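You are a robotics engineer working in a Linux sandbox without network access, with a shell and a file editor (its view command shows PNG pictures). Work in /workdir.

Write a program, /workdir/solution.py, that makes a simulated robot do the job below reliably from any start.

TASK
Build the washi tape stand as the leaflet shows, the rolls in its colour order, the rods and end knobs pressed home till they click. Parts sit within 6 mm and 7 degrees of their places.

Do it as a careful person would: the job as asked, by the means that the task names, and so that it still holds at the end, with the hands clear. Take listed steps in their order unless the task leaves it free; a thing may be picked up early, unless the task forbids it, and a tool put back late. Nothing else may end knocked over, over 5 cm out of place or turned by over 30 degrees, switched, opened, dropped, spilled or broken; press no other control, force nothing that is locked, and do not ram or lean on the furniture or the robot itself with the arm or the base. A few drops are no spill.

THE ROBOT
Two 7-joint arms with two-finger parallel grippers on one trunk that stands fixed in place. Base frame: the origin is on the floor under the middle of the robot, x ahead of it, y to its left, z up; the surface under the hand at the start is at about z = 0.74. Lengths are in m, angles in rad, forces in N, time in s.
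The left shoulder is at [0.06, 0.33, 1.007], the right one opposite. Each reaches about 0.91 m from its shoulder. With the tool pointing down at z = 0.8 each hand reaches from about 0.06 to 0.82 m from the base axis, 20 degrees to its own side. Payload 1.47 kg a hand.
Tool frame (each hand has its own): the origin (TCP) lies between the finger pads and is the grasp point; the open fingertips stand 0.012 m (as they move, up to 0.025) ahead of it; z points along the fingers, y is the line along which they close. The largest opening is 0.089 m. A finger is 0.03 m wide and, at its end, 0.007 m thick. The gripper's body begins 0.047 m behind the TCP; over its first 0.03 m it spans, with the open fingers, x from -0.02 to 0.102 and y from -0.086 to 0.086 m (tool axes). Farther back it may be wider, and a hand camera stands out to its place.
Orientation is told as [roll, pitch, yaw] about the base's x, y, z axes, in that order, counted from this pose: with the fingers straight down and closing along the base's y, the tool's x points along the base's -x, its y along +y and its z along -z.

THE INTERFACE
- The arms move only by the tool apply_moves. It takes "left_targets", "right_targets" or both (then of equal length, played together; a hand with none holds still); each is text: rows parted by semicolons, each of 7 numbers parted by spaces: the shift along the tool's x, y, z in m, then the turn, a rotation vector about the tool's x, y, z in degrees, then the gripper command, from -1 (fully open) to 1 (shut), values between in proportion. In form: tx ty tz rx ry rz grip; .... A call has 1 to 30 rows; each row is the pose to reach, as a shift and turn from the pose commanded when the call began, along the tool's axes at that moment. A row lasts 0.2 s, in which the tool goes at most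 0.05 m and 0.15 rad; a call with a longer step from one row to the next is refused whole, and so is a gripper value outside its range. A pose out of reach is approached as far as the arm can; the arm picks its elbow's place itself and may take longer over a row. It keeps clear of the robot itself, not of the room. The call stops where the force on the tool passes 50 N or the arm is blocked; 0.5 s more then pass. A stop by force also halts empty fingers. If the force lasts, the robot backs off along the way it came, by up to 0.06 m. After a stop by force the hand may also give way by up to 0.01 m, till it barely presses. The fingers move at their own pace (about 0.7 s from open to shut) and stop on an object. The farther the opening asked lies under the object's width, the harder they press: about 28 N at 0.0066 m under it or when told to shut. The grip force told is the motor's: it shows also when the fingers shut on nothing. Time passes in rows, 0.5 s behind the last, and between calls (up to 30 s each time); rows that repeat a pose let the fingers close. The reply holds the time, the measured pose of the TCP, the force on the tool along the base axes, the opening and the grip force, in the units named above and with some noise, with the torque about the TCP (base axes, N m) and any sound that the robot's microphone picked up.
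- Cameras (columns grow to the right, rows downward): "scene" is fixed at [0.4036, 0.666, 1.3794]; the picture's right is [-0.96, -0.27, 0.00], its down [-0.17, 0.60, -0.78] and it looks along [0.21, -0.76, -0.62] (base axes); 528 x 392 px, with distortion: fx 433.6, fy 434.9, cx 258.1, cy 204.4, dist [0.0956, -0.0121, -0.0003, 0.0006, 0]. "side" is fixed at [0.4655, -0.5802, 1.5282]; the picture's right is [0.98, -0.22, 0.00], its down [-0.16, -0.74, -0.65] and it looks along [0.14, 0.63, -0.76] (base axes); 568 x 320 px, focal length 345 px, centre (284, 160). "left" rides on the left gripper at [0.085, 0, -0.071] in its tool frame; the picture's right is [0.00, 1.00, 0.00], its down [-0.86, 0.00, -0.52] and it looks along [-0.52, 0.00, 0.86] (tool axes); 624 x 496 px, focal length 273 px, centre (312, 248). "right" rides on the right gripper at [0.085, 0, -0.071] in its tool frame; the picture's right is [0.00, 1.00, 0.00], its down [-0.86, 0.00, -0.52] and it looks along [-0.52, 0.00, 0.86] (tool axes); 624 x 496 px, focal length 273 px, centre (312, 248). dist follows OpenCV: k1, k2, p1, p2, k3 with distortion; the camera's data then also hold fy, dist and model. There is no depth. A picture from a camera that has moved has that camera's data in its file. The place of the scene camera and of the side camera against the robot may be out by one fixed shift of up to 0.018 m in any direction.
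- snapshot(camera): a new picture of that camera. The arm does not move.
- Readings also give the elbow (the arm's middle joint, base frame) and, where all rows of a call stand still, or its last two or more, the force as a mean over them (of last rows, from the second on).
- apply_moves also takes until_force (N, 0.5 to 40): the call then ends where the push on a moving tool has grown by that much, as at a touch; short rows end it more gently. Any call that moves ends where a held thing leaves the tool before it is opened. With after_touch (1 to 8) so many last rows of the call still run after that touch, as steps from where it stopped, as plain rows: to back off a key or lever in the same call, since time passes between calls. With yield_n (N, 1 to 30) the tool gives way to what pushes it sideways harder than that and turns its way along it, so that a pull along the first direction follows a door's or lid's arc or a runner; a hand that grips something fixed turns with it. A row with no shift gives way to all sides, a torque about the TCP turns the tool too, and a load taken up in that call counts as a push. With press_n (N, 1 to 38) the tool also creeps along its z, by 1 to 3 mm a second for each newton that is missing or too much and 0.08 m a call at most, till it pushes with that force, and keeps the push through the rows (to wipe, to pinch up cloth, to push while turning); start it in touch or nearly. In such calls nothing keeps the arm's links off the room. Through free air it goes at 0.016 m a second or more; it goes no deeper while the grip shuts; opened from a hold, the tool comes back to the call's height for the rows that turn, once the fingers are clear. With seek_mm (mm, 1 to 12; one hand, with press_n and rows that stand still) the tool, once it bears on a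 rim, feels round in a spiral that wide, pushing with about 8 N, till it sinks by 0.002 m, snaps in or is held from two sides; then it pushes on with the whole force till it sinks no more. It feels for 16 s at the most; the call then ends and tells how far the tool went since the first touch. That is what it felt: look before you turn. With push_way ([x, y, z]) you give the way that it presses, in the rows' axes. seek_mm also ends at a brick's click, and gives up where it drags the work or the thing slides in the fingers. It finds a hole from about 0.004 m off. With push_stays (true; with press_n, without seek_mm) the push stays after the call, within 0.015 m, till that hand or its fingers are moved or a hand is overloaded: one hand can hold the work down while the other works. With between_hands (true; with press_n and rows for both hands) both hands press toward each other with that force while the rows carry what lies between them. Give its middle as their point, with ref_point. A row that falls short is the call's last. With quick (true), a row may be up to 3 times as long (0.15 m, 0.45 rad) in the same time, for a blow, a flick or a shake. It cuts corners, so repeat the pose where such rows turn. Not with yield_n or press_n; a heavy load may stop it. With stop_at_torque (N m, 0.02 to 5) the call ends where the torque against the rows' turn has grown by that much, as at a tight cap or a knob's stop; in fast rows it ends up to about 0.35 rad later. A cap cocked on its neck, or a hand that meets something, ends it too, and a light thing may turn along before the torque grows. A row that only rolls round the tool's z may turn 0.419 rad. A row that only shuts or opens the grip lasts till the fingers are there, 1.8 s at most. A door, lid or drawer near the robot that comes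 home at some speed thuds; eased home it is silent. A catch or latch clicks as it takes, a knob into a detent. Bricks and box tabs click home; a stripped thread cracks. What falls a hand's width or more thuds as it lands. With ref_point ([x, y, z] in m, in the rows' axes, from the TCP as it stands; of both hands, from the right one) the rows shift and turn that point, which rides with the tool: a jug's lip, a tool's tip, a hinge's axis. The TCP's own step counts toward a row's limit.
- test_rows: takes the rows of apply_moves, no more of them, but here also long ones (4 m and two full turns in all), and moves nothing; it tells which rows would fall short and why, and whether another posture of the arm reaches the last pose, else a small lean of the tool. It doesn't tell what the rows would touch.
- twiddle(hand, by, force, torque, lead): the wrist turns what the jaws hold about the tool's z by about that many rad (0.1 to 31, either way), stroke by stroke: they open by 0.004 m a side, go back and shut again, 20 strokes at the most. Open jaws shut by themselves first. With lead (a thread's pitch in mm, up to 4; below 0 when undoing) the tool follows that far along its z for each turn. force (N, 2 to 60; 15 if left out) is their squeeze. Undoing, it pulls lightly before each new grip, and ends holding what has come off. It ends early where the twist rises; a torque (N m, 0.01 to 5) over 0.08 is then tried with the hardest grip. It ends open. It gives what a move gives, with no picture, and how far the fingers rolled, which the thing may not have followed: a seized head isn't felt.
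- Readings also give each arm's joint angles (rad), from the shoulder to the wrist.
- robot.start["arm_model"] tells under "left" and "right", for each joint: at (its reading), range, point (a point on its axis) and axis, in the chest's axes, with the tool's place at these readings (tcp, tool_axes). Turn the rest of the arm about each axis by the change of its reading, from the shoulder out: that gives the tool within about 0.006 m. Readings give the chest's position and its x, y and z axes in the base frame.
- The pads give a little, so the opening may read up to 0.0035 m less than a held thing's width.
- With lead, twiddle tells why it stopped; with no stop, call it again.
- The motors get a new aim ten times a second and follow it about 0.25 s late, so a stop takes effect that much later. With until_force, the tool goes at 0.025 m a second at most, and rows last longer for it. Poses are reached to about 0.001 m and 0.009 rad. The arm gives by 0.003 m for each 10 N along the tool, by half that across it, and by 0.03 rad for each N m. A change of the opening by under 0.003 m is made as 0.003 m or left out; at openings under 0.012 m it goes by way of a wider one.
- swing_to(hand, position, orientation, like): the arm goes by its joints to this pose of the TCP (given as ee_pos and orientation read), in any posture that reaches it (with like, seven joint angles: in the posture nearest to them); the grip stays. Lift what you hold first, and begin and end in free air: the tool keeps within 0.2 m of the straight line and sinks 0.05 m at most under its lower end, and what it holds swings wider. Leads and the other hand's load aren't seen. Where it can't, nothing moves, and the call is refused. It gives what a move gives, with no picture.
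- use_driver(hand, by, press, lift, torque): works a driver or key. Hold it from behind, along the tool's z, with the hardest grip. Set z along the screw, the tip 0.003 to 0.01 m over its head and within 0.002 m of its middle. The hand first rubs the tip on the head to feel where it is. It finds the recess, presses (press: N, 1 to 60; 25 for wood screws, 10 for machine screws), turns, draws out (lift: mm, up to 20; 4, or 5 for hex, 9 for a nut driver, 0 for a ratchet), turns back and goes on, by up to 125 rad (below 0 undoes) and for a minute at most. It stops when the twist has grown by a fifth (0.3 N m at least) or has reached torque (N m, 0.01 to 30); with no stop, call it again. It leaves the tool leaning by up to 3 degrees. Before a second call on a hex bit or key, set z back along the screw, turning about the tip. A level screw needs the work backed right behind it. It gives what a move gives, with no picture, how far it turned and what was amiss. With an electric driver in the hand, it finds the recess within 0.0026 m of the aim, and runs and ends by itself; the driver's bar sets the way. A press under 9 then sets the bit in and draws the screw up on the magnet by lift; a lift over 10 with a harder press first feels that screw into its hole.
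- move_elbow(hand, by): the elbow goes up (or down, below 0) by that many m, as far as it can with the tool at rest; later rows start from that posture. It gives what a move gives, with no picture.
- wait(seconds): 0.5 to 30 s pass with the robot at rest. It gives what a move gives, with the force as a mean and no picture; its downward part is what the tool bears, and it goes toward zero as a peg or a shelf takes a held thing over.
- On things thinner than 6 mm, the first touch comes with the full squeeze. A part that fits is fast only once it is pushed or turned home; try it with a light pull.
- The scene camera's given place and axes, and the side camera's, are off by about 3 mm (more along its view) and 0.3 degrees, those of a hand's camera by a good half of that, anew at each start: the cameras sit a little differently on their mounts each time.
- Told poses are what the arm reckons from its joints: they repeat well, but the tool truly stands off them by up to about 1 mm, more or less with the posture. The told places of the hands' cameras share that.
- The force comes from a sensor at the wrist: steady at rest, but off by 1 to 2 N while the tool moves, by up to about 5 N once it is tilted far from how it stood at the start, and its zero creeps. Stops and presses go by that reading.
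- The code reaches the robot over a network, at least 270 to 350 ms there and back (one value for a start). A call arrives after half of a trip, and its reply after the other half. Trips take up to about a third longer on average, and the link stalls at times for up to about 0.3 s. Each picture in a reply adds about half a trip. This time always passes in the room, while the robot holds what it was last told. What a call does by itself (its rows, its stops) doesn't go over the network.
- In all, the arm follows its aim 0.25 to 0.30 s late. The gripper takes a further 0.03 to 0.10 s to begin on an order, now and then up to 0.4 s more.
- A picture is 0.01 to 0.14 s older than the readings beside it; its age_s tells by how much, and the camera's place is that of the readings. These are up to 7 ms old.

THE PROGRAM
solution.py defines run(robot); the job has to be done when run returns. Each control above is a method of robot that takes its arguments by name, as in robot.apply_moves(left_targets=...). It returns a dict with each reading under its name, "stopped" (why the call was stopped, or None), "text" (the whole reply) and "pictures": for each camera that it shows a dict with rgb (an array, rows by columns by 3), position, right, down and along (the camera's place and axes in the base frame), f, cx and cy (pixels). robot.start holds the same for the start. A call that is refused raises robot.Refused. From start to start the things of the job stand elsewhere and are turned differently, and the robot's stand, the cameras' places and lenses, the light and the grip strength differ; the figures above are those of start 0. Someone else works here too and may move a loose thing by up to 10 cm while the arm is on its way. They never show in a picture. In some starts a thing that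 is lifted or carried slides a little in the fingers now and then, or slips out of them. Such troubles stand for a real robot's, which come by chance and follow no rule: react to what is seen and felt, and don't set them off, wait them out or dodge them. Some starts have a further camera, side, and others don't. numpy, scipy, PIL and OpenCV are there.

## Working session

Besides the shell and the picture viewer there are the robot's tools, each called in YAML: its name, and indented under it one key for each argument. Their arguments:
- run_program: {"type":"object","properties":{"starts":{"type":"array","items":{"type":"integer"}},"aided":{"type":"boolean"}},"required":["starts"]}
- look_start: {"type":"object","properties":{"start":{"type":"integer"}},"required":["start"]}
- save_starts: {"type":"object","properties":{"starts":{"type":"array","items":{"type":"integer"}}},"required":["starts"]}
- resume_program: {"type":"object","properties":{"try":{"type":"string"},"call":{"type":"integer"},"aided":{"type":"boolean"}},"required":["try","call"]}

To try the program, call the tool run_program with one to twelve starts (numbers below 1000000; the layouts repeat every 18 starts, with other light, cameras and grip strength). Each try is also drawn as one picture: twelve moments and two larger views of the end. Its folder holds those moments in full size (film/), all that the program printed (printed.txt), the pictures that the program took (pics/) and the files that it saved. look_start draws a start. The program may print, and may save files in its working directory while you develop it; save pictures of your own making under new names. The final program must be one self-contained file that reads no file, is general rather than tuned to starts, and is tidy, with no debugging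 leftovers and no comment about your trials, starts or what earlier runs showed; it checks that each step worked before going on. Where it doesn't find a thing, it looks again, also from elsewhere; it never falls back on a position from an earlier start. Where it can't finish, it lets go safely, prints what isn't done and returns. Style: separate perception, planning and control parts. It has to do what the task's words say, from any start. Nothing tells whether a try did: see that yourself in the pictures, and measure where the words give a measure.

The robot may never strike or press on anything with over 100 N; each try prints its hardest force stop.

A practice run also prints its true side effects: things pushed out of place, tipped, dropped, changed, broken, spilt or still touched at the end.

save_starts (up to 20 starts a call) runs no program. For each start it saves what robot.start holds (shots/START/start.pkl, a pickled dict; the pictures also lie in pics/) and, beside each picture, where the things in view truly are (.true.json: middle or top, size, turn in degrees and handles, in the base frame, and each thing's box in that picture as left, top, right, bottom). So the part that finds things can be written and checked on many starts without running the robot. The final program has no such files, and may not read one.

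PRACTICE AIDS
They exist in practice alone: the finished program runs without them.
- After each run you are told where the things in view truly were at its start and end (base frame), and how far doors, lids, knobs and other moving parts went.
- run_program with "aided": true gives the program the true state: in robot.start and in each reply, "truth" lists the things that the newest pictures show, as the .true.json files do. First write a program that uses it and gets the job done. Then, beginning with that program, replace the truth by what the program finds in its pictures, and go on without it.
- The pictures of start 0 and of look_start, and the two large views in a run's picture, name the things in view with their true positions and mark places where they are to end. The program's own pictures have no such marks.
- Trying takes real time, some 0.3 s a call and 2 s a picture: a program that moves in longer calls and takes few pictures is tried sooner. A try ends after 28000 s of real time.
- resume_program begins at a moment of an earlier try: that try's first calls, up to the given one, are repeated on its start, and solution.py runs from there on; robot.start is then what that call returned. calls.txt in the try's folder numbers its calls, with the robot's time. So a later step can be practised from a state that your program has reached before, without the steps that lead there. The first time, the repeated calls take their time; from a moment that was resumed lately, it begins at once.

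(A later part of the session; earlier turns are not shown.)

run_program:
  starts: [18,19,22,24,26,27,28,29,30,32,33,34]
  aided: true

```text
start 18: the program ran to its end; ended at 945 s after 475 calls; force stops 0; side effects: none; picture: runs/025_start18/film.png
truly, at the start (base frame, m): upright middle [0.555, 0.051, 0.757], turned -90.0 degrees; washi roll middle [0.753, -0.242, 0.756], turned -41.0 degrees; washi roll middle [0.668, 0.193, 0.756], turned -13.0 degrees; washi roll middle [0.661, -0.32, 0.747], turned 7.0 degrees; washi roll middle [0.738, -0.114, 0.756], turned -99.0 degrees; washi roll middle [0.507, -0.197, 0.756], turned -27.0 degrees; washi roll middle [0.625, 0.295, 0.756], turned -3.0 degrees; washi roll middle [0.53, -0.278, 0.756], turned 133.0 degrees; washi roll middle [0.494, -0.124, 0.756], turned 165.0 degrees; washi roll middle [0.606, -0.161, 0.756], turned -132.0 degrees; long rod middle [0.73, 0.3, 0.809], turned 90.0 degrees; end knob middle [0.56, 0.289, 0.757], turned -22.0 degrees; short rod middle [0.751, 0.167, 0.761], turned 149.0 degrees; end knob middle [0.545, 0.205, 0.757], turned 90.0 degrees; stand base middle [0.7, 0.05, 0.764], turned -90.0 degrees; dabber middle [0.745, -0.505, 0.774], turned 90.0 degrees
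truly, at the end (base frame, m): upright middle [0.696, 0.098, 0.832], turned 90.0 degrees; washi roll middle [0.696, 0.083, 0.815], turned 24.0 degrees; washi roll middle [0.696, 0.068, 0.815], turned 170.0 degrees; washi roll middle [0.696, 0.053, 0.815], turned 0.0 degrees; washi roll middle [0.696, 0.037, 0.814], turned -173.0 degrees; washi roll middle [0.696, 0.022, 0.814], turned -178.0 degrees; washi roll middle [0.696, 0.007, 0.814], turned 180.0 degrees; washi roll middle [0.696, 0.08, 0.88], turned -178.0 degrees; washi roll middle [0.696, 0.065, 0.88], turned -178.0 degrees; washi roll middle [0.696, 0.05, 0.88], turned -180.0 degrees; long rod middle [0.696, 0.046, 0.815], turned 0.0 degrees; end knob middle [0.696, 0.034, 0.88], turned -179.0 degrees; short rod middle [0.696, 0.067, 0.881], turned -177.0 degrees; end knob middle [0.697, -0.01, 0.814], turned 0.0 degrees
The stand is built.
calls 475 shots 58 time 944.8 cpu 160

start 19: the program ran to its end; ended at 1802 s after 975 calls; force stops 0; side effects: washi upright is still touched; washi long knob is still touched; picture: runs/025_start19/film.png
truly, at the start (base frame, m): upright middle [0.348, 0.102, 0.757], turned 96.0 degrees; washi roll middle [0.403, -0.245, 0.753], turned -68.0 degrees; washi roll middle [0.408, 0.232, 0.756], turned 129.0 degrees; washi roll middle [0.501, -0.277, 0.747], turned -101.0 degrees; washi roll middle [0.537, 0.091, 0.756], turned -178.0 degrees; washi roll middle [0.499, -0.024, 0.756], turned -105.0 degrees; washi roll middle [0.412, 0.344, 0.756], turned 175.0 degrees; washi roll middle [0.531, -0.106, 0.756], turned -76.0 degrees; washi roll middle [0.302, -0.04, 0.756], turned -36.0 degrees; washi roll middle [0.426, -0.099, 0.756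], turned -137.0 degrees; long rod middle [0.48, 0.35, 0.809], turned 90.0 degrees; end knob middle [0.287, 0.307, 0.757], turned 75.0 degrees; short rod middle [0.478, 0.24, 0.761], turned 163.0 degrees; end knob middle [0.301, 0.227, 0.757], turned -76.0 degrees; stand base middle [0.45, 0.1, 0.764], turned -90.0 degrees; project board middle [0.39, 0.1, 0.752], turned -90.0 degrees
truly, at the end (base frame, m): upright middle [0.455, 0.22, 0.832], turned -87.0 degrees; washi roll middle [0.456, 0.204, 0.816], turned 1.0 degrees; washi roll middle [0.457, 0.187, 0.816], turned 4.0 degrees; washi roll middle [0.457, 0.172, 0.816], turned -175.0 degrees; washi roll middle [0.458, 0.157, 0.817], turned -177.0 degrees; washi roll middle [0.459, 0.141, 0.817], turned 4.0 degrees; washi roll middle [0.46, 0.126, 0.817], turned 4.0 degrees; washi roll middle [0.456, 0.203, 0.881], turned -175.0 degrees; washi roll middle [0.457, 0.186, 0.881], turned -172.0 degrees; washi roll middle [0.458, 0.171, 0.881], turned -177.0 degrees; long rod middle [0.458, 0.167, 0.817], turned 2.0 degrees; end knob middle [0.46, 0.145, 0.882], turned -178.0 degrees; short rod middle [0.456, 0.19, 0.882], turned -179.0 degrees; end knob middle [0.301, 0.229, 0.757], turned -76.0 degrees; stand base middle [0.457, 0.17, 0.764], turned -87.0 degrees; project board middle [0.39, 0.102, 0.752], turned -90.0 degrees
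first knob: the right arm has no clear way
first knob: the right arm has no clear way
first knob: the first knob slipped out of the fingers
first knob: it does not go in
first knob: it does not go in
first knob: it does not go in
^^^^^^^^^^^^^^^^^^^^^^^^^^^^^^^^^^^^^^^^^^^^^^^^^^
  File "solution.py", line 1645, in play
    return self.call("apply_moves", {hand: path[-1] for hand, path in paths.items()}, **rows, **options)
           ~~~~~~~~~^^^^^^^^^^^^^^^^^^^^^^^^^^^^^^^^^^^^^^^^^^^^^^^^^^^^^^^^^^^^^^^^^^^^^^^^^^^^^^^^^^^^
  File "solution.py", line 2168, in _wcall
    if before["time"] > CAP: raise RuntimeError("dev time cap")
                             ^^^^^^^^^^^^^^^^^^^^^^^^^^^^^^^^^^
RuntimeError: dev time cap

Stopped: dev time cap. Not done: first knob, second knob.
~~^^^^^^^^^^^^^^^^^^^^^^
  File "solution.py", line 1682, in open_to
    self.play({hand: [self.aims[hand]]})
    ~~~~~~~~~^^^^^^^^^^^^^^^^^^^^^^^^^^^
  File "solution.py", line 1645, in play
    return self.call("apply_moves", {hand: path[-1] for hand, path in paths.items()}, **rows, **options)
           ~~~~~~~~~^^^^^^^^^^^^^^^^^^^^^^^^^^^^^^^^^^^^^^^^^^^^^^^^^^^^^^^^^^^^^^^^^^^^^^^^^^^^^^^^^^^^
  File "solution.py", line 2168, in _wcall
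    if before["time"] > CAP: raise RuntimeError("dev time cap")
                             ^^^^^^^^^^^^^^^^^^^^^^^^^^^^^^^^^^
RuntimeError: dev time cap

calls 975 shots 123 time 1802.3 cpu 276

start 22: the program ran to its end; ended at 36 s after 24 calls; force stops 0; side effects: none; picture: runs/025_start22/film.png
truly, at the start (base frame, m): upright middle [0.548, 0.029, 0.757], turned 110.0 degrees; washi roll middle [0.669, -0.321, 0.747], turned 21.0 degrees; washi roll middle [0.63, 0.185, 0.756], turned 50.0 degrees; washi roll middle [0.751, -0.329, 0.747], turned 59.0 degrees; washi roll middle [0.781, -0.085, 0.756], turned 112.0 degrees; washi roll middle [0.747, -0.159, 0.756], turned -133.0 degrees; washi roll middle [0.611, 0.296, 0.756], turned -47.0 degrees; washi roll middle [0.661, -0.164, 0.756], turned -36.0 degrees; washi roll middle [0.565, -0.107, 0.756], turned 111.0 degrees; washi roll middle [0.569, -0.292, 0.753], turned -18.0 degrees; long rod middle [0.73, 0.3, 0.809], turned 90.0 degrees; end knob middle [0.545, 0.28, 0.757], turned 90.0 degrees; short rod middle [0.491, 0.219, 0.761], turned 71.0 degrees; end knob middle [0.528, 0.158, 0.757], turned -91.0 degrees; project board middle [0.64, 0.05, 0.752], turned -90.0 degrees; stand base middle [0.7, 0.05, 0.764], turned -90.0 degrees
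truly, at the end (base frame, m): upright middle [0.548, 0.029, 0.757], turned 110.0 degrees; washi roll middle [0.669, -0.321, 0.747], turned 21.0 degrees; washi roll middle [0.63, 0.185, 0.756], turned 50.0 degrees; washi roll middle [0.751, -0.329, 0.747], turned 59.0 degrees; washi roll middle [0.781, -0.085, 0.756], turned 112.0 degrees; washi roll middle [0.747, -0.159, 0.756], turned -133.0 degrees; washi roll middle [0.611, 0.296, 0.756], turned -47.0 degrees; washi roll middle [0.661, -0.164, 0.756], turned -36.0 degrees; washi roll middle [0.565, -0.107, 0.756], turned 111.0 degrees; washi roll middle [0.569, -0.292, 0.753], turned -18.0 degrees; long rod middle [0.73, 0.3, 0.809], turned 90.0 degrees; end knob middle [0.545, 0.28, 0.757], turned 90.0 degrees; short rod middle [0.491, 0.219, 0.761], turned 71.0 degrees; end knob middle [0.528, 0.158, 0.757], turned -91.0 degrees; stand base middle [0.7, 0.05, 0.764], turned -90.0 degrees; project board middle [0.64, 0.05, 0.752], turned -90.0 degrees
Stopped: the board, the base, the holder and the leaflet were not all found. Not done: upright, long rod, short rod, red, orange, yellow, green, blue, purple, pink, teal, black, first knob, second knob.
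calls 24 shots 8 time 34.8 cpu 2

start 24: the program ran to its end; ended at 958 s after 551 calls; force stops 0; side effects: none; picture: runs/025_start24/film.png
truly, at the start (base frame, m): upright middle [0.455, -0.049, 0.757], turned -90.0 degrees; washi roll middle [0.549, -0.423, 0.747], turned -47.0 degrees; washi roll middle [0.383, -0.064, 0.755], turned 46.0 degrees; washi roll middle [0.657, -0.376, 0.756], turned 82.0 degrees; washi roll middle [0.472, -0.391, 0.753], turned -81.0 degrees; washi roll middle [0.66, -0.176, 0.756], turned 139.0 degrees; washi roll middle [0.512, 0.164, 0.756], turned 10.0 degrees; washi roll middle [0.55, -0.245, 0.756], turned -50.0 degrees; washi roll middle [0.378, -0.184, 0.753], turned 61.0 degrees; washi roll middle [0.385, -0.26, 0.755], turned 50.0 degrees; long rod middle [0.63, 0.2, 0.809], turned 90.0 degrees; end knob middle [0.445, 0.18, 0.757], turned 90.0 degrees; short rod middle [0.681, 0.082, 0.761], turned -82.0 degrees; end knob middle [0.421, 0.094, 0.757], turned 7.0 degrees; project board middle [0.54, -0.05, 0.752], turned -90.0 degrees; stand base middle [0.6, -0.05, 0.764], turned -90.0 degrees
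truly, at the end (base frame, m): upright middle [0.592, -0.001, 0.832], turned 86.0 degrees; washi roll middle [0.593, -0.017, 0.815], turned 2.0 degrees; washi roll middle [0.593, -0.032, 0.815], turned -178.0 degrees; washi roll middle [0.593, -0.047, 0.815], turned -1.0 degrees; washi roll middle [0.593, -0.062, 0.814], turned 2.0 degrees; washi roll middle [0.594, -0.077, 0.814], turned 2.0 degrees; washi roll middle [0.594, -0.092, 0.814], turned 3.0 degrees; washi roll middle [0.593, -0.019, 0.88], turned -178.0 degrees; washi roll middle [0.593, -0.034, 0.88], turned -178.0 degrees; washi roll middle [0.593, -0.049, 0.88], turned -179.0 degrees; long rod middle [0.593, -0.054, 0.815], turned 1.0 degrees; end knob middle [0.594, -0.066, 0.88], turned 105.0 degrees; short rod middle [0.593, -0.032, 0.881], turned -178.0 degrees; end knob middle [0.594, -0.11, 0.814], turned 4.0 degrees
black: the right arm has no clear way
black: the right arm has no clear way
black: the right arm has no clear way
black: the right arm has no clear way
black: the right arm has no clear way
black: the right arm has no clear way
black: the right arm has no clear way
black: the right arm has no clear way
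black: the right arm has no clear way
The stand is built.
calls 479 shots 62 time 958.1 cpu 171

start 26: the program ran to its end; ended at 981 s after 496 calls; force stops 0; side effects: none; picture: runs/025_start26/film.png
truly, at the start (base frame, m): upright middle [0.306, -0.09, 0.757], turned -85.0 degrees; washi roll middle [0.493, -0.369, 0.756], turned -69.0 degrees; washi roll middle [0.227, -0.039, 0.753], turned -32.0 degrees; washi roll middle [0.423, -0.368, 0.756], turned 98.0 degrees; washi roll middle [0.335, 0.057, 0.756], turned 115.0 degrees; washi roll middle [0.39, -0.185, 0.756], turned -150.0 degrees; washi roll middle [0.42, 0.162, 0.756], turned 93.0 degrees; washi roll middle [0.48, -0.26, 0.756], turned 130.0 degrees; washi roll middle [0.23, -0.289, 0.754], turned 22.0 degrees; washi roll middle [0.39, -0.26, 0.756], turned -110.0 degrees; long rod middle [0.48, 0.2, 0.809], turned 90.0 degrees; end knob middle [0.295, 0.18, 0.757], turned 90.0 degrees; short rod middle [0.531, -0.107, 0.761], turned 75.0 degrees; end knob middle [0.27, 0.112, 0.757], turned -70.0 degrees; stand base middle [0.45, -0.05, 0.764], turned -90.0 degrees; project board middle [0.39, -0.05, 0.752], turned -90.0 degrees
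truly, at the end (base frame, m): upright middle [0.448, 0.002, 0.832], turned 90.0 degrees; washi roll middle [0.449, -0.015, 0.815], turned 5.0 degrees; washi roll middle [0.449, -0.03, 0.815], turned -3.0 degrees; washi roll middle [0.449, -0.045, 0.815], turned -70.0 degrees; washi roll middle [0.449, -0.06, 0.814], turned 0.0 degrees; washi roll middle [0.449, -0.075, 0.814], turned 0.0 degrees; washi roll middle [0.45, -0.09, 0.814], turned 0.0 degrees; washi roll middle [0.449, -0.016, 0.88], turned 2.0 degrees; washi roll middle [0.449, -0.032, 0.88], turned -179.0 degrees; washi roll middle [0.449, -0.047, 0.88], turned -1.0 degrees; long rod middle [0.449, -0.05, 0.815], turned 1.0 degrees; end knob middle [0.45, -0.107, 0.814], turned 1.0 degrees; short rod middle [0.449, -0.029, 0.881], turned -1.0 degrees; end knob middle [0.449, -0.063, 0.88], turned -180.0 degrees; dabber middle [0.495, -0.605, 0.774], turned 90.0 degrees; paint middle [0.57, -0.655, 0.765], turned -90.0 degrees
teal: the right arm has no clear way
teal: the right arm has no clear way
teal: the right arm has no clear way
The stand is built.
calls 472 shots 60 time 981.3 cpu 188

start 27: the program ran to its end; ended at 739 s after 404 calls; force stops 0; side effects: none; picture: runs/025_start27/film.png
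truly, at the start (base frame, m): upright middle [0.293, 0.06, 0.757], turned -170.0 degrees; washi roll middle [0.394, -0.282, 0.747], turned -92.0 degrees; washi roll middle [0.414, 0.256, 0.756], turned -105.0 degrees; washi roll middle [0.423, -0.21, 0.756], turned 106.0 degrees; washi roll middle [0.376, -0.114, 0.756], turned -110.0 degrees; washi roll middle [0.261, 0.16, 0.756], turned 22.0 degrees; washi roll middle [0.42, 0.327, 0.756], turned 62.0 degrees; washi roll middle [0.266, -0.188, 0.756], turned 15.0 degrees; washi roll middle [0.3, -0.063, 0.756], turned -16.0 degrees; washi roll middle [0.342, -0.213, 0.756], turned -104.0 degrees; long rod middle [0.48, 0.35, 0.809], turned 90.0 degrees; end knob middle [0.317, 0.355, 0.757], turned 65.0 degrees; short rod middle [0.305, 0.282, 0.761], turned -10.0 degrees; end knob middle [0.297, 0.23, 0.757], turned 74.0 degrees; stand base middle [0.45, 0.1, 0.764], turned -90.0 degrees; leaflet middle [0.678, 0.152, 0.873], turned -88.0 degrees
truly, at the end (base frame, m): upright middle [0.448, 0.147, 0.832], turned 90.0 degrees; washi roll middle [0.448, 0.129, 0.815], turned 53.0 degrees; washi roll middle [0.448, 0.114, 0.815], turned -179.0 degrees; washi roll middle [0.449, 0.099, 0.815], turned -176.0 degrees; washi roll middle [0.449, 0.084, 0.814], turned 180.0 degrees; washi roll middle [0.449, 0.069, 0.814], turned -179.0 degrees; washi roll middle [0.449, 0.054, 0.814], turned 4.0 degrees; washi roll middle [0.564, -0.019, 0.747], turned -141.0 degrees; washi roll middle [0.3, -0.063, 0.756], turned -16.0 degrees; washi roll middle [0.342, -0.213, 0.756], turned -104.0 degrees; long rod middle [0.449, 0.094, 0.815], turned 1.0 degrees; end knob middle [0.317, 0.355, 0.757], turned 65.0 degrees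; short rod middle [0.449, 0.116, 0.881], turned -178.0 degrees; end knob middle [0.297, 0.23, 0.757], turned 74.0 degrees; dabber middle [0.495, -0.455, 0.774], turned 90.0 degrees; paint middle [0.57, -0.505, 0.765], turned -90.0 degrees
pink: the right arm has no clear way
pink: the right arm has no clear way
pink: the right arm has no clear way
pink: the right arm has no clear way
pink: the right arm has no clear way
pink: the right arm has no clear way
pink: the right arm has no clear way
pink: the right arm has no clear way
pink: the right arm has no clear way
pink: the right arm has no clear way
Stopped: the pink could not be put in its place. Not done: pink, teal, black, first knob, second knob.
calls 326 shots 46 time 738.5 cpu 163

start 28: the program ran to its end; ended at 1001 s after 551 calls; force stops 0; side effects: none; picture: runs/025_start28/film.png
truly, at the start (base frame, m): upright middle [0.305, 0.001, 0.757], turned -90.0 degrees; washi roll middle [0.507, -0.335, 0.755], turned -162.0 degrees; washi roll middle [0.432, 0.126, 0.756], turned 145.0 degrees; washi roll middle [0.414, -0.274, 0.756], turned 1.0 degrees; washi roll middle [0.48, -0.135, 0.756], turned 90.0 degrees; washi roll middle [0.27, -0.13, 0.756], turned -98.0 degrees; washi roll middle [0.38, 0.21, 0.756], turned 10.0 degrees; washi roll middle [0.527, -0.217, 0.756], turned -166.0 degrees; washi roll middle [0.396, -0.14, 0.756], turned -30.0 degrees; washi roll middle [0.307, -0.329, 0.756], turned 141.0 degrees; long rod middle [0.48, 0.25, 0.809], turned 90.0 degrees; end knob middle [0.295, 0.23, 0.757], turned 90.0 degrees; short rod middle [0.53, 0.076, 0.761], turned 75.0 degrees; end knob middle [0.295, 0.155, 0.757], turned 90.0 degrees; stand base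 middle [0.45, 0.0, 0.764], turned -90.0 degrees; project board middle [0.39, 0.0, 0.752], turned -90.0 degrees
truly, at the end (base frame, m): upright middle [0.449, 0.05, 0.832], turned 91.0 degrees; washi roll middle [0.449, 0.034, 0.815], turned -180.0 degrees; washi roll middle [0.449, 0.019, 0.815], turned -2.0 degrees; washi roll middle [0.45, 0.004, 0.815], turned -179.0 degrees; washi roll middle [0.45, -0.011, 0.814], turned 178.0 degrees; washi roll middle [0.45, -0.026, 0.814], turned 0.0 degrees; washi roll middle [0.45, -0.041, 0.814], turned 178.0 degrees; washi roll middle [0.449, 0.032, 0.88], turned 1.0 degrees; washi roll middle [0.45, 0.017, 0.88], turned -178.0 degrees; washi roll middle [0.45, 0.002, 0.88], turned 2.0 degrees; long rod middle [0.45, -0.002, 0.815], turned 2.0 degrees; end knob middle [0.45, -0.014, 0.88], turned 1.0 degrees; short rod middle [0.45, 0.019, 0.881], turned -1.0 degrees; end knob middle [0.451, -0.058, 0.814], turned 1.0 degrees; dabber middle [0.495, -0.555, 0.774], turned 90.0 degrees; paint middle [0.57, -0.605, 0.765], turned -90.0 degrees
black: the right arm has no clear way
black: the right arm has no clear way
black: the right arm has no clear way
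black: the right arm has no clear way
black: the right arm has no clear way
black: the right arm has no clear way
The stand is built.
calls 503 shots 63 time 1001.2 cpu 204

start 29: the program ran to its end; ended at 954 s after 485 calls; force stops 0; side effects: none; picture: runs/025_start29/film.png
truly, at the start (base frame, m): upright middle [0.355, 0.051, 0.757], turned -90.0 degrees; washi roll middle [0.517, -0.322, 0.747], turned -127.0 degrees; washi roll middle [0.436, 0.171, 0.756], turned -6.0 degrees; washi roll middle [0.433, -0.289, 0.754], turned -92.0 degrees; washi roll middle [0.53, -0.085, 0.756], turned 90.0 degrees; washi roll middle [0.334, -0.242, 0.756], turned 4.0 degrees; washi roll middle [0.281, 0.3, 0.754], turned -116.0 degrees; washi roll middle [0.459, -0.162, 0.756], turned -169.0 degrees; washi roll middle [0.346, -0.073, 0.756], turned 167.0 degrees; washi roll middle [0.287, 0.053, 0.756], turned 79.0 degrees; long rod middle [0.53, 0.3, 0.809], turned 90.0 degrees; end knob middle [0.369, 0.265, 0.757], turned -172.0 degrees; short rod middle [0.566, 0.257, 0.761], turned 15.0 degrees; end knob middle [0.359, 0.165, 0.757], turned 18.0 degrees; stand base middle [0.5, 0.05, 0.764], turned -90.0 degrees; project board middle [0.44, 0.05, 0.752], turned -90.0 degrees
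truly, at the end (base frame, m): upright middle [0.496, 0.092, 0.832], turned 89.0 degrees; washi roll middle [0.496, 0.076, 0.815], turned 175.0 degrees; washi roll middle [0.496, 0.061, 0.815], turned 175.0 degrees; washi roll middle [0.496, 0.046, 0.815], turned 3.0 degrees; washi roll middle [0.496, 0.031, 0.814], turned 81.0 degrees; washi roll middle [0.496, 0.016, 0.814], turned 0.0 degrees; washi roll middle [0.496, 0.001, 0.814], turned -1.0 degrees; washi roll middle [0.496, 0.073, 0.88], turned 0.0 degrees; washi roll middle [0.496, 0.058, 0.88], turned 0.0 degrees; washi roll middle [0.496, 0.043, 0.88], turned 180.0 degrees; long rod middle [0.496, 0.04, 0.815], turned 0.0 degrees; end knob middle [0.496, 0.027, 0.88], turned -1.0 degrees; short rod middle [0.496, 0.061, 0.881], turned -1.0 degrees; end knob middle [0.496, -0.017, 0.814], turned 8.0 degrees; dabber middle [0.545, -0.505, 0.774], turned 90.0 degrees; paint middle [0.62, -0.555, 0.765], turned -90.0 degrees
orange: the fingers met something on their way down
teal: the fingers did not close on it
The stand is built.
calls 485 shots 60 time 953.6 cpu 176

start 30: the program ran to its end; ended at 1022 s after 521 calls; force stops 0; side effects: none; picture: runs/025_start30/film.png
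truly, at the start (base frame, m): upright middle [0.305, 0.001, 0.757], turned -90.0 degrees; washi roll middle [0.476, -0.344, 0.753], turned 149.0 degrees; washi roll middle [0.536, 0.112, 0.756], turned 94.0 degrees; washi roll middle [0.374, -0.284, 0.756], turned -152.0 degrees; washi roll middle [0.297, -0.135, 0.756], turned -139.0 degrees; washi roll middle [0.513, -0.129, 0.756], turned 45.0 degrees; washi roll middle [0.418, 0.233, 0.756], turned 105.0 degrees; washi roll middle [0.443, -0.218, 0.756], turned 7.0 degrees; washi roll middle [0.231, -0.248, 0.754], turned -52.0 degrees; washi roll middle [0.429, -0.126, 0.756], turned 115.0 degrees; long rod middle [0.48, 0.25, 0.809], turned 90.0 degrees; end knob middle [0.295, 0.23, 0.757], turned 90.0 degrees; short rod middle [0.53, 0.199, 0.761], turned -90.0 degrees; end knob middle [0.295, 0.155, 0.757], turned 90.0 degrees; stand base middle [0.45, 0.0, 0.764], turned -90.0 degrees; project board middle [0.39, 0.0, 0.752], turned -90.0 degrees
truly, at the end (base frame, m): upright middle [0.45, 0.052, 0.832], turned 92.0 degrees; washi roll middle [0.45, 0.035, 0.815], turned -179.0 degrees; washi roll middle [0.451, 0.02, 0.815], turned -1.0 degrees; washi roll middle [0.451, 0.005, 0.815], turned 0.0 degrees; washi roll middle [0.451, -0.01, 0.814], turned 0.0 degrees; washi roll middle [0.451, -0.025, 0.814], turned 179.0 degrees; washi roll middle [0.451, -0.04, 0.814], turned 1.0 degrees; washi roll middle [0.451, 0.035, 0.88], turned -180.0 degrees; washi roll middle [0.451, 0.02, 0.88], turned -4.0 degrees; washi roll middle [0.451, 0.005, 0.88], turned 5.0 degrees; long rod middle [0.451, 0.0, 0.815], turned 2.0 degrees; end knob middle [0.451, -0.012, 0.88], turned 148.0 degrees; short rod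 middle [0.451, 0.021, 0.881], turned -4.0 degrees; end knob middle [0.451, -0.056, 0.814], turned 1.0 degrees; dabber middle [0.495, -0.555, 0.774], turned 90.0 degrees; paint middle [0.57, -0.605, 0.765], turned -90.0 degrees
short rod: the fingers met something on their way down
short rod: the fingers met something on their way down
teal: the right arm has no clear way
teal: the right arm has no clear way
teal: the right arm has no clear way
first knob: the right arm has no clear way
The stand is built.
calls 497 shots 63 time 1021.8 cpu 206

start 32: the program ran to its end; ended at 985 s after 485 calls; force stops 0; side effects: none; picture: runs/025_start32/film.png
truly, at the start (base frame, m): upright middle [0.355, 0.101, 0.757], turned -90.0 degrees; washi roll middle [0.557, -0.237, 0.754], turned 120.0 degrees; washi roll middle [0.282, 0.233, 0.754], turned 112.0 degrees; washi roll middle [0.444, -0.225, 0.756], turned -4.0 degrees; washi roll middle [0.533, -0.075, 0.756], turned 37.0 degrees; washi roll middle [0.518, 0.243, 0.756], turned -84.0 degrees; washi roll middle [0.601, 0.415, 0.754], turned 152.0 degrees; washi roll middle [0.325, -0.21, 0.756], turned -120.0 degrees; washi roll middle [0.411, -0.116, 0.756], turned -74.0 degrees; washi roll middle [0.527, -0.146, 0.756], turned 95.0 degrees; long rod middle [0.53, 0.35, 0.809], turned 90.0 degrees; end knob middle [0.345, 0.33, 0.757], turned 90.0 degrees; short rod middle [0.61, 0.248, 0.752], turned -19.0 degrees; end knob middle [0.345, 0.255, 0.757], turned 90.0 degrees; project board middle [0.44, 0.1, 0.752], turned -90.0 degrees; stand base middle [0.5, 0.1, 0.764], turned -90.0 degrees
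truly, at the end (base frame, m): upright middle [0.497, 0.147, 0.832], turned 91.0 degrees; washi roll middle [0.497, 0.131, 0.815], turned -177.0 degrees; washi roll middle [0.497, 0.116, 0.815], turned 180.0 degrees; washi roll middle [0.498, 0.101, 0.815], turned 1.0 degrees; washi roll middle [0.497, 0.086, 0.814], turned -180.0 degrees; washi roll middle [0.498, 0.071, 0.814], turned -178.0 degrees; washi roll middle [0.498, 0.056, 0.814], turned -178.0 degrees; washi roll middle [0.497, 0.128, 0.88], turned -180.0 degrees; washi roll middle [0.497, 0.113, 0.88], turned 176.0 degrees; washi roll middle [0.498, 0.098, 0.88], turned -2.0 degrees; long rod middle [0.498, 0.095, 0.815], turned 1.0 degrees; end knob middle [0.498, 0.082, 0.88], turned 56.0 degrees; short rod middle [0.497, 0.116, 0.881], turned -179.0 degrees; end knob middle [0.498, 0.039, 0.814], turned 1.0 degrees; dabber middle [0.545, -0.455, 0.774], turned 90.0 degrees
first knob: the right arm has no clear way
The stand is built.
calls 485 shots 59 time 985.0 cpu 208

start 33: the program ran to its end; ended at 1017 s after 488 calls; force stops 0; side effects: none; picture: runs/025_start33/film.png
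truly, at the start (base frame, m): upright middle [0.355, 0.074, 0.757], turned -91.0 degrees; washi roll middle [0.465, -0.165, 0.756], turned 144.0 degrees; washi roll middle [0.43, 0.285, 0.756], turned 50.0 degrees; washi roll middle [0.559, -0.231, 0.747], turned 151.0 degrees; washi roll middle [0.416, -0.083, 0.756], turned 33.0 degrees; washi roll middle [0.28, 0.303, 0.754], turned 34.0 degrees; washi roll middle [0.449, 0.401, 0.756], turned -167.0 degrees; washi roll middle [0.575, -0.092, 0.756], turned 35.0 degrees; washi roll middle [0.295, 0.21, 0.756], turned 86.0 degrees; washi roll middle [0.345, -0.062, 0.756], turned -167.0 degrees; long rod middle [0.53, 0.4, 0.809], turned 90.0 degrees; end knob middle [0.345, 0.38, 0.757], turned 90.0 degrees; short rod middle [0.57, 0.456, 0.761], turned -60.0 degrees; end knob middle [0.345, 0.305, 0.757], turned 90.0 degrees; stand base middle [0.5, 0.15, 0.764], turned -90.0 degrees; project board middle [0.44, 0.15, 0.752], turned -90.0 degrees
truly, at the end (base frame, m): upright middle [0.5, 0.201, 0.832], turned 90.0 degrees; washi roll middle [0.5, 0.185, 0.815], turned -177.0 degrees; washi roll middle [0.5, 0.17, 0.815], turned 3.0 degrees; washi roll middle [0.5, 0.154, 0.815], turned -178.0 degrees; washi roll middle [0.5, 0.139, 0.814], turned -180.0 degrees; washi roll middle [0.501, 0.124, 0.814], turned -180.0 degrees; washi roll middle [0.5, 0.109, 0.814], turned -1.0 degrees; washi roll middle [0.5, 0.184, 0.88], turned 0.0 degrees; washi roll middle [0.5, 0.169, 0.88], turned 179.0 degrees; washi roll middle [0.5, 0.154, 0.88], turned -179.0 degrees; long rod middle [0.5, 0.149, 0.815], turned 1.0 degrees; end knob middle [0.5, 0.137, 0.88], turned 4.0 degrees; short rod middle [0.5, 0.17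, 0.881], turned -175.0 degrees; end knob middle [0.501, 0.093, 0.814], turned 1.0 degrees; dabber middle [0.545, -0.405, 0.774], turned 90.0 degrees
upright: the upright slipped out of the fingers
upright: the upright slipped out of the fingers
first knob: the right arm has no clear way
first knob: the right arm has no clear way
The stand is built.
calls 488 shots 61 time 1016.5 cpu 202

start 34: the program ran to its end; ended at 1116 s after 543 calls; force stops 0; side effects: none; picture: runs/025_start34/film.png
truly, at the start (base frame, m): upright middle [0.308, -0.012, 0.757], turned 5.0 degrees; washi roll middle [0.376, -0.378, 0.747], turned -177.0 degrees; washi roll middle [0.38, 0.135, 0.756], turned 50.0 degrees; washi roll middle [0.39, -0.285, 0.756], turned -70.0 degrees; washi roll middle [0.528, -0.3, 0.756], turned 179.0 degrees; washi roll middle [0.258, 0.077, 0.756], turned -53.0 degrees; washi roll middle [0.229, 0.277, 0.754], turned -34.0 degrees; washi roll middle [0.253, -0.299, 0.756], turned 113.0 degrees; washi roll middle [0.23, -0.092, 0.754], turned -11.0 degrees; washi roll middle [0.39, -0.21, 0.756], turned -110.0 degrees; long rod middle [0.48, 0.25, 0.809], turned 90.0 degrees; end knob middle [0.307, 0.215, 0.757], turned 109.0 degrees; short rod middle [0.527, 0.232, 0.761], turned 119.0 degrees; end knob middle [0.295, 0.155, 0.757], turned 90.0 degrees; stand base middle [0.45, 0.0, 0.764], turned -90.0 degrees; project board middle [0.39, 0.0, 0.752], turned -90.0 degrees
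truly, at the end (base frame, m): upright middle [0.451, 0.048, 0.832], turned 90.0 degrees; washi roll middle [0.451, 0.032, 0.815], turned -180.0 degrees; washi roll middle [0.451, 0.017, 0.815], turned 1.0 degrees; washi roll middle [0.451, 0.002, 0.815], turned -177.0 degrees; washi roll middle [0.451, -0.013, 0.814], turned 0.0 degrees; washi roll middle [0.451, -0.028, 0.814], turned -27.0 degrees; washi roll middle [0.451, -0.043, 0.814], turned 5.0 degrees; washi roll middle [0.451, 0.03, 0.88], turned 179.0 degrees; washi roll middle [0.451, 0.015, 0.88], turned 0.0 degrees; washi roll middle [0.451, 0.0, 0.88], turned -180.0 degrees; long rod middle [0.451, -0.004, 0.815], turned 1.0 degrees; end knob middle [0.451, -0.017, 0.88], turned 1.0 degrees; short rod middle [0.451, 0.017, 0.881], turned -178.0 degrees; end knob middle [0.451, -0.061, 0.814], turned 1.0 degrees; dabber middle [0.495, -0.555, 0.774], turned 90.0 degrees; paint middle [0.57, -0.605, 0.765], turned -90.0 degrees
pink: the right arm has no clear way
pink: the right arm has no clear way
pink: the right arm has no clear way
pink: the right arm has no clear way
pink: the right arm has no clear way
pink: the right arm has no clear way
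The stand is built.
calls 527 shots 71 time 1115.7 cpu 244
```

```bash
cd /workdir; grep -n "no clear way" -B9 runs/025_start27/log.txt | cut -c1-250 | head -24; grep -h REFUSED runs/025_*/log.txt | cut -c1-250 | head; for s in 24 28 32 33; do grep -n "no clear way" -B3 runs/025_start$s/log.txt | cut -c1-200 | head -4; done
```

```text
427-  -> route right 3 pieces cpu0.6
428-   305 603s swing R[397.1 -202.4 929.3] e[-0.6 0.5 -0.4] o44.4 F[1.0 0.8 -1.8] q[0.69 0.15 0.27 2.30 2.19 -1.04 -0.27] dq0.05  
429-   REFUSED right from [0.686 0.150 0.272 2.300 2.192 -1.044 -0.265] to [0.748 0.126 0.026 2.261 1.699 -0.172 0.487] [517.7 -44.3 916.4] other [0.131 -0.028 -0.030 2.454 1.044 0.944 0.937] every row is in reach
430-   REFUSED right from [0.686 0.150 0.272 2.300 2.192 -1.044 -0.265] to [0.435 0.044 -0.341 2.235 0.931 0.258 1.674] [634.2 -284.0 971.6] other [0.131 -0.028 -0.030 2.454 1.044 0.944 0.937] every row is in reach
431-  -> route right 3 pieces cpu1.1
432-   306 608s swing R[504.4 -287.0 896.2] e[-0.6 0.6 -1.2] o44.4 F[0.7 0.7 -1.6] q[0.34 0.18 0.09 2.13 2.35 -0.64 -0.49] dq0.02  
433-   REFUSED right from [0.342 0.182 0.087 2.135 2.354 -0.635 -0.487] to [0.545 0.142 -0.033 2.178 1.777 0.027 0.380] [589.7 -109.7 933.4] other [0.131 -0.028 -0.030 2.452 1.042 0.944 0.939] every row is in reach
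434-  -> route right 3 pieces cpu0.5
435-   REFUSED right from [0.342 0.182 0.087 2.135 2.354 -0.635 -0.487] to [0.514 0.152 0.070 1.962 1.973 -0.097 0.303] [622.3 -68.2 1020.7] other [0.131 -0.028 -0.030 2.452 1.042 0.944 0.939] every row is in reach
436:!!  Setback('the right arm has no clear way')
437-regroup pink
438-== MOUNT pink after call 306
439-   REFUSED right from [0.342 0.182 0.087 2.135 2.354 -0.635 -0.487] to [0.307 0.066 0.315 2.268 1.307 0.495 0.332] [475.3 29.6 933.0] other [0.131 -0.028 -0.030 2.452 1.042 0.944 0.939] every row is in reach
440-   REFUSED right from [0.342 0.182 0.087 2.135 2.354 -0.635 -0.487] to [0.310 -0.231 -0.031 2.518 1.318 0.357 0.764] [522.2 -181.7 965.6] other [0.131 -0.028 -0.030 2.452 1.042 0.944 0.939] every row is in reach
441-  -> route right 3 pieces cpu0.7
442-   REFUSED right from [0.342 0.182 0.087 2.135 2.354 -0.635 -0.487] to [0.318 0.099 -0.008 2.128 1.587 -0.102 0.250] [650.0 -246.2 999.2] other [0.131 -0.028 -0.030 2.452 1.042 0.944 0.939] every row is in reach
443-  -> route right 3 pieces cpu1.0
444-   307 618s swing R[374.0 -216.6 944.5] e[0.2 0.1 0.2] o44.4 F[0.4 0.4 -1.3] q[0.46 -0.07 0.20 2.23 2.71 -0.89 0.08] dq0.07  
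445-   REFUSED right from [0.457 -0.072 0.199 2.231 2.709 -0.894 0.079] to [0.604 0.015 0.027 2.230 1.944 -0.105 0.673] [548.0 -90.0 968.8] other [0.131 -0.028 -0.030 2.454 1.044 0.944 0.937] every row is in reach
446:!!  Setback('the right arm has no clear way')
--
448-   308 620s apply L[448.5 155.9 886.8] e[-0.2 0.6 0.0] o70.4 F[0.9 -0.6 0.1]   
449-   309 623s apply L[447.9 204.7 936.2] e[-0.3 -0.1 -0.1] o70.4 F[1.0 -0.6 0.0]   
450-   310 625s swing L[299.9 560.3 1080.6] e[-0.1 0.3 0.6] o70.4 F[0.6 -0.5 0.2] q[-0.74 -0.50 -0.02 2.18 -0.01 1.45 0.02] dq0.03  
   REFUSED right from [0.195 0.475 -0.394 2.039 -1.538 -0.604 0.204] to [0.193 0.434 -0.280 1.978 -0.705 -0.046 0.519] [731.6 -325.4 914.3] other [0.162 0.492 0.222 1.796 0.937 0.806 1.260] every row is in reach
   REFUSED right from [0.195 0.475 -0.394 2.039 -1.538 -0.604 0.204] to [0.176 0.315 -0.336 2.207 -0.798 0.070 0.423] [642.4 -387.2 860.3] other [0.162 0.492 0.222 1.796 0.937 0.806 1.260] every row is in reach
   REFUSED right from [0.195 0.475 -0.394 2.039 -1.538 -0.604 0.204] to [0.343 0.236 -0.234 2.096 -0.409 0.290 0.216] [666.3 -262.7 926.8] other [0.162 0.492 0.222 1.796 0.937 0.806 1.260] every row is in reach
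   REFUSED right from [0.195 0.475 -0.394 2.039 -1.538 -0.604 0.204] to [0.121 0.325 -0.119 1.802 -0.247 0.215 0.342] [764.6 -317.5 1036.1] other [0.162 0.492 0.222 1.796 0.937 0.806 1.260] every row is in reach
   REFUSED right from [0.195 0.475 -0.394 2.039 -1.538 -0.604 0.204] to [0.120 0.117 -0.167 2.140 -0.197 0.250 0.158] [667.7 -355.7 982.5] other [0.162 0.492 0.222 1.796 0.937 0.806 1.260] every row is in reach
   REFUSED right from [0.195 0.475 -0.394 2.039 -1.538 -0.604 0.204] to [0.027 0.416 -0.175 1.462 -0.586 0.212 0.292] [822.7 -408.0 1167.3] other [0.162 0.492 0.222 1.796 0.937 0.806 1.260] right hand would fall short: row 1 (row 1: the arm is stretc
   REFUSED right from [0.314 0.410 -0.450 1.888 -1.845 -0.593 0.618] to [0.262 0.383 -0.261 1.872 -0.440 0.240 0.885] [741.7 -315.3 958.2] other [0.162 0.492 0.222 1.796 0.937 0.806 1.260] every row is in reach
   REFUSED right from [0.314 0.410 -0.450 1.888 -1.845 -0.593 0.618] to [0.129 0.036 -0.207 2.047 -0.462 0.143 0.742] [699.1 -361.1 1104.5] other [0.162 0.492 0.222 1.796 0.937 0.806 1.260] every row is in reach
   REFUSED right from [0.312 0.410 -0.449 1.890 -1.843 -0.595 0.614] to [0.285 0.254 -0.368 1.981 -1.029 -0.080 0.933] [725.4 -293.9 1021.4] other [-0.754 -0.494 -0.010 2.182 -0.002 1.452 1.595] every row is in reach
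   REFUSED right from [0.312 0.410 -0.449 1.890 -1.843 -0.595 0.614] to [0.328 0.372 -0.514 1.875 -0.954 -0.115 0.718] [758.0 -349.9 1020.9] other [-0.754 -0.494 -0.010 2.182 -0.002 1.452 1.595] every row is in reach
498-  -> route right 3 pieces cpu0.2
499-   REFUSED right from [0.195 0.475 -0.394 2.039 -1.538 -0.604 0.204] to [0.343 0.236 -0.234 2.096 -0.409 0.290 0.216] [666.3 -262.7 926.8] other [0.162 0.492 0.222 1.796 0.937 0.806 1.260] every r
500-   REFUSED right from [0.195 0.475 -0.394 2.039 -1.538 -0.604 0.204] to [0.121 0.325 -0.119 1.802 -0.247 0.215 0.342] [764.6 -317.5 1036.1] other [0.162 0.492 0.222 1.796 0.937 0.806 1.260] every 
501:!!  Setback('the right arm has no clear way')
526-   371 709s swing R[461.9 -321.6 896.6] e[0.2 -0.1 -0.2] o43.2 F[0.1 0.4 -0.9] q[0.43 0.04 0.00 2.35 2.24 -0.61 -0.65] dq0.04  
527-   REFUSED right from [0.426 0.040 0.002 2.354 2.243 -0.609 -0.654] to [0.354 0.007 0.042 2.356 1.674 0.113 0.238] [562.5 -170.7 925.8] other [0.314 0.040 0.052 2.389 1.187 0.787 1.030] every row 
528-   REFUSED right from [0.426 0.040 0.002 2.354 2.243 -0.609 -0.654] to [0.196 0.038 -0.300 2.382 0.826 0.249 0.654] [581.3 -394.5 904.9] other [0.314 0.040 0.052 2.389 1.187 0.787 1.030] every row
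529:!!  Setback('the right arm has no clear way')
599-   422 840s apply R[345.0 323.6 838.9] e[-0.1 0.2 0.2] o34.1 F[0.4 0.1 0.2]   
600-  -> take right first knob True cost 3.2 open 48 cpu12.5
601-  -> route right none cpu17.7
602:!!  Setback('the right arm has no clear way')
601-   420 854s apply R[341.4 375.0 838.9] e[-0.2 -0.0 0.2] o33.4 F[0.8 -0.3 -1.5]   
602-  -> take right first knob True cost 3.4 open 48 cpu4.8
603-  -> route right none cpu13.7
604:!!  Setback('the right arm has no clear way')
```

```bash
cd /workdir && grep -n "slipped" -B8 -A75 runs/025_start19/log.txt | cut -c1-210 | head -120
```

```text
676-!!  Setback('the right arm has no clear way')
677-regroup first knob
678-   476 975s apply L[449.4 166.6 886.8] e[-0.0 0.1 0.0] o70.3 F[-0.2 0.0 0.0]   
679-   477 978s apply L[449.1 216.1 936.4] e[0.0 0.1 0.1] o70.3 F[0.0 -0.1 0.0]   
680-   478 981s swing L[300.4 559.5 1080.1] e[0.4 -0.5 0.1] o70.3 F[0.2 -0.2 -0.1] q[-0.77 -0.49 0.01 2.18 0.00 1.46 1.59] dq0.01  
681-== MOUNT first knob after call 478
682-  -> route right 3 pieces cpu4.3
683-   479 988s swing R[425.2 250.3 1021.2] e[0.0 0.0 0.0] o0.0 F[0.2 -0.6 3.1] q[0.50 0.33 0.56 1.91 0.28 0.15 0.01] dq0.22 stopped (right hand): the held thing left the tool thud
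684:!!  Dropped('the first knob slipped out of the fingers')
685-regroup first knob
686-sweep
687-   480 990s swing R[588.0 -231.3 1044.4] e[0.2 -0.5 0.3] o0.0 F[-0.2 0.6 -0.5] q[0.04 -0.08 0.12 2.04 0.11 0.80 0.04] dq0.12  
688-   481 992s swing R[300.8 -559.5 1079.7] e[0.8 0.5 -0.3] o0.0 F[-0.5 0.3 -0.7] q[-0.64 -0.50 -0.09 2.19 -0.04 1.45 0.07] dq0.02  
689-   482 997s swing L[392.3 379.1 1010.4] e[0.1 0.1 0.6] o70.3 F[0.2 -0.1 0.1] q[-0.07 -0.42 -0.09 2.31 0.00 1.32 -0.54] dq0.03  
690-   483 1001s swing L[349.6 181.5 940.9] e[0.1 0.4 0.0] o70.3 F[0.3 0.1 -0.2] q[0.59 -0.35 -0.15 2.44 0.02 1.19 -2.70] dq0.02  
691-   shot 62 left
692-   486 1005s swing L[362.9 408.6 939.5] e[-0.4 0.5 -0.4] o70.3 F[-0.1 -0.2 -0.1] q[-0.54 -0.37 -0.07 2.53 0.53 1.24 -2.45] dq0.02  
693-   shot 63 left
694-   489 1010s swing L[299.8 559.7 1079.4] e[-0.2 -0.3 -0.6] o70.3 F[0.3 -0.2 0.2] q[-0.63 -0.50 -0.10 2.19 -0.05 1.45 -2.29] dq0.04  
695-   490 1014s swing R[384.4 -392.3 1009.6] e[0.3 -0.0 -0.1] o0.0 F[-0.6 0.6 -0.8] q[0.09 -0.46 -0.25 2.33 -0.07 1.33 -1.29] dq0.00  
696-   491 1016s swing R[347.8 -208.0 939.3] e[-0.3 -0.2 -0.2] o0.0 F[-0.5 0.3 -0.8] q[0.80 -0.42 -0.41 2.48 -0.10 1.20 -2.66] dq0.01  
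697-   shot 64 right
698-   494 1020s swing R[347.8 3.9 939.5] e[-0.3 1.7 -0.0] o0.0 F[-0.2 0.2 -1.2] q[0.83 0.02 -0.02 2.09 0.12 1.15 -2.39] dq0.01  
699-   shot 65 right
700-  -> measure_stand base d[11.4 0.2 -2.1] t[0.0 -0.0 0.3] s0.47 n795 cpu0.4
701-== MOUNT first knob after call 496
702-fetch first knob 0.125
703-search first knob
704-   497 1026s swing R[452.2 -308.8 1017.3] e[-0.0 -0.1 -0.2] o0.0 F[-0.3 0.2 -1.0] q[0.06 -0.24 -0.04 2.13 0.06 1.31 -2.35] dq0.02  
705-   498 1028s swing R[300.6 -559.4 1079.7] e[0.6 0.6 -0.3] o0.0 F[-0.4 0.5 -0.8] q[-0.69 -0.49 -0.05 2.18 -0.03 1.45 -2.30] dq0.06  
706-   499 1032s swing L[384.4 425.6 1019.3] e[0.3 -0.4 -0.3] o70.3 F[0.4 -0.1 0.1] q[-0.54 -0.44 0.24 2.29 0.04 1.33 0.13] dq0.00  
707-   500 1036s swing L[389.2 282.5 945.3] e[0.0 -0.5 -0.3] o70.3 F[0.6 -0.1 0.3] q[-0.45 -0.39 0.58 2.41 0.14 1.21 2.55] dq0.01  
708-   shot 66 left
709-   503 1042s swing L[391.4 258.4 950.0] e[0.3 -0.1 -0.3] o70.3 F[0.1 -0.1 0.2] q[-0.12 -0.35 0.29 2.41 0.13 1.18 0.09] dq0.01  
710-   504 1046s swing L[390.6 236.0 945.1] e[0.5 -0.6 -0.5] o70.3 F[0.4 -0.1 0.1] q[0.24 -0.32 -0.04 2.42 0.12 1.15 -2.38] dq0.06  
711-   shot 67 left
712-  -> find first knob True [0.61] [428.8 259.0 757.0]
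713-   507 1056s swing L[300.3 560.0 1080.1] e[0.3 -0.0 0.1] o70.3 F[0.4 -0.5 0.2] q[-0.80 -0.49 0.02 2.18 0.02 1.46 -0.78] dq0.01  
714-take right first knob
715-   508 1060s apply R[299.5 -559.9 1079.5] e[-0.5 0.1 -0.5] o47.5 F[0.0 0.1 -0.6]   
716-  -> route right 3 pieces cpu8.0
717-   509 1071s swing R[563.1 -281.4 1042.0] e[-0.1 0.5 0.1] o47.5 F[-0.3 0.2 -0.7] q[0.54 -0.11 -0.41 2.01 -0.11 0.99 -0.93] dq0.04  
718-   510 1073s swing R[397.4 224.6 1044.9] e[0.0 -0.1 -0.4] o47.5 F[0.2 0.5 -0.7] q[1.79 0.26 -0.78 1.84 -0.23 0.52 0.48] dq0.05  
719-   511 1075s swing R[374.7 244.0 827.8] e[0.1 -0.5 -0.4] o47.5 F[-0.7 0.6 -0.2] q[2.02 0.92 -0.96 1.89 -0.02 0.24 1.20] dq0.02  
720-   shot 68 right
721-  -> find first knob True [0.77] [429.1 257.7 757.0] moved[0.3 -1.3 -0.0]
722-   514 1081s apply R[422.2 256.5 778.9] e[-0.5 0.5 0.2] o47.5 F[-0.7 0.6 -0.5]   
723-   515 1082s apply R[422.4 256.1 778.8] e[-0.3 0.1 0.1] o33.8 F[-0.4 0.6 -0.5]   
724-   516 1085s apply R[422.7 255.9 838.7] e[0.0 -0.1 0.0] o33.8 F[-1.0 0.5 -0.7]   
725-  -> take right first knob True cost 4.2 open 48 cpu8.3
726-  -> route right 3 pieces cpu8.4
727-   517 1095s swing R[257.4 243.6 896.1] e[-0.5 0.2 0.2] o33.8 F[-0.5 -0.3 -0.9] q[1.77 0.40 -0.61 1.91 0.58 0.64 1.24] dq0.01  
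728-   518 1097s swing R[428.8 84.2 1048.9] e[0.5 -0.5 0.2] o33.8 F[-0.9 0.6 -0.9] q[1.26 -0.08 -0.57 2.11 0.87 0.74 1.70] dq0.01  
729-   519 1099s swing R[451.4 45.5 923.3] e[0.3 -0.9 -0.3] o33.8 F[-0.9 0.8 -1.0] q[1.17 0.13 -0.59 2.21 1.24 0.75 1.23] dq0.02  
730-hold 0.125
731-   520 1100s apply L[300.4 559.9 1079.7] e[0.4 -0.1 -0.3] o70.3 F[0.2 -0.4 0.4]   
732-   521 1103s swing L[450.9 214.1 935.9] e[-0.2 -0.7 -0.4] o70.3 F[-0.1 -0.3 -0.1] q[-0.04 -0.12 -0.05 2.40 0.88 1.14 0.98] dq0.03  
733-   shot 69 left
734-  -> measure_stand base d[-1.1 1.0 0.5] t[0.0 0.0 0.6] s0.73 n360 cpu0.1
735-   524 1109s apply L[449.7 165.6 886.7] e[0.3 -0.8 -0.1] o70.3 F[0.0 0.0 0.4]   
736-   525 1111s apply L[449.5 165.8 886.9] e[0.1 -0.6 0.1] o50.2 F[-0.3 -0.2 0.5]   
737-enter first knob
738-   shot 70 right
739-  -> load first knob tries 1 best 0.90 d[0.7 0.0 -0.9] t[-0.0 0.0 -0.0]
740-  -> measure_stand base d[1.0 0.6 -0.9] t[0.0 0.0 -0.9] s0.83 n192 cpu0.1
741-  -> measure_seat first knob short rod d[-1.2 -0.9 1.8] t[0.0 0.0 0.0] s0.85 n265 cpu0.5
742-   528 1115s apply R[451.1 61.1 885.6] e[-0.3 -1.1 -0.3] o33.8 F[-1.1 -0.6 -1.0]   
743-   529 1116s apply L[449.8 167.4 886.8] e[0.4 1.0 0.0] o50.2 F[-0.1 3.1 0.1] R[451.7 62.9 886.3] e[0.3 -3.3 0.4] o33.8 F[-2.5 -5.4 1.1]   
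744-   530 1118s apply L[450.1 167.6 886.9] e[0.7 2.7 0.1] o50.2 F[-0.9 6.5 0.2] R[452.2 63.4 886.4] e[1.1 -5.3 0.0] o33.8 F[-2.4 -8.7 1.1]   
745-   531 1119s apply L[450.1 167.8 886.9] e[0.7 4.6 0.1] o50.2 F[-0.8 9.2 0.1] R[452.4 63.7 886.4] e[1.6 -7.5 -0.5] o33.8 F[-2.7 -10.9 0.4]   
746-   532 1120s apply L[450.6 168.1 886.8] e[1.2 6.8 0.0] o50.2 F[-1.2 12.8 0.2] R[453.3 64.8 886.3] e[2.9 -8.9 -1.0] o33.8 F[-3.1 -14.7 0.8]   
747-   533 1121s apply L[450.2 168.0 886.6] e[0.8 -0.1 -0.2] o50.2 F[-1.1 1.7 -0.1] R[449.9 64.6 887.5] e[-0.5 -0.2 0.3] o33.8 F[-0.2 -0.5 -1.2]   
748-  -> feed gone 1.5 of 17.0 aside [-1.0 0.0 1.4] calls 5
749-   534 1124s apply R[451.0 48.1 921.8] e[-0.3 -0.1 -0.1] o33.8 F[-0.5 0.5 -1.2]   
750-   shot 71 right
751-  -> load first knob tries 1 best 0.86 d[0.6 -0.0 -0.6] t[0.0 0.0 0.0]
752-  -> measure_stand base d[0.0 0.5 -1.0] t[0.0 0.0 0.3] s0.77 n156 cpu0.1
753-  -> measure_seat first knob short rod d[-1.1 0.5 2.7] t[0.0 0.0 0.0] s0.86 n255 cpu0.5
754-   537 1127s apply R[451.5 64.0 886.5] e[-0.3 -1.0 -0.2] o33.8 F[-1.8 -1.8 0.1]   
755-   538 1129s apply L[450.1 169.3 886.6] e[0.7 1.2 -0.2] o50.2 F[0.9 2.6 0.2] R[452.1 65.5 887.0] e[0.3 -3.5 0.3] o33.8 F[-3.0 -6.0 1.0]   
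756-   539 1130s apply L[450.7 169.2 886.9] e[1.0 2.7 0.1] o50.2 F[-0.5 6.6 0.0] R[453.0 66.1 887.1] e[1.4 -5.4 0.2] o33.8 F[-2.7 -9.2 0.8]   
757-   540 1131s apply L[450.9 169.3 886.9] e[1.3 4.3 0.1] o50.2 F[-0.7 8.9 -0.1] R[453.5 66.4 886.9] e[2.1 -7.6 -0.1] o33.8 F[-3.3 -11.6 1.5]   
758-   541 1132s apply L[451.2 169.9 886.8] e[1.6 6.5 -0.0] o50.2 F[-0.8 11.9 0.1] R[453.9 67.0 887.1] e[2.8 -9.5 -0.2] o33.8 F[-2.5 -14.6 1.2]   
759-   542 1134s apply L[450.2 169.9 886.6] e[0.5 -0.0 -0.2] o50.2 F[0.3 1.0 -0.1] R[451.5 66.7 887.6] e[0.4 -0.3 0.3] o33.8 F[0.0 -0.9 -1.0]   
```

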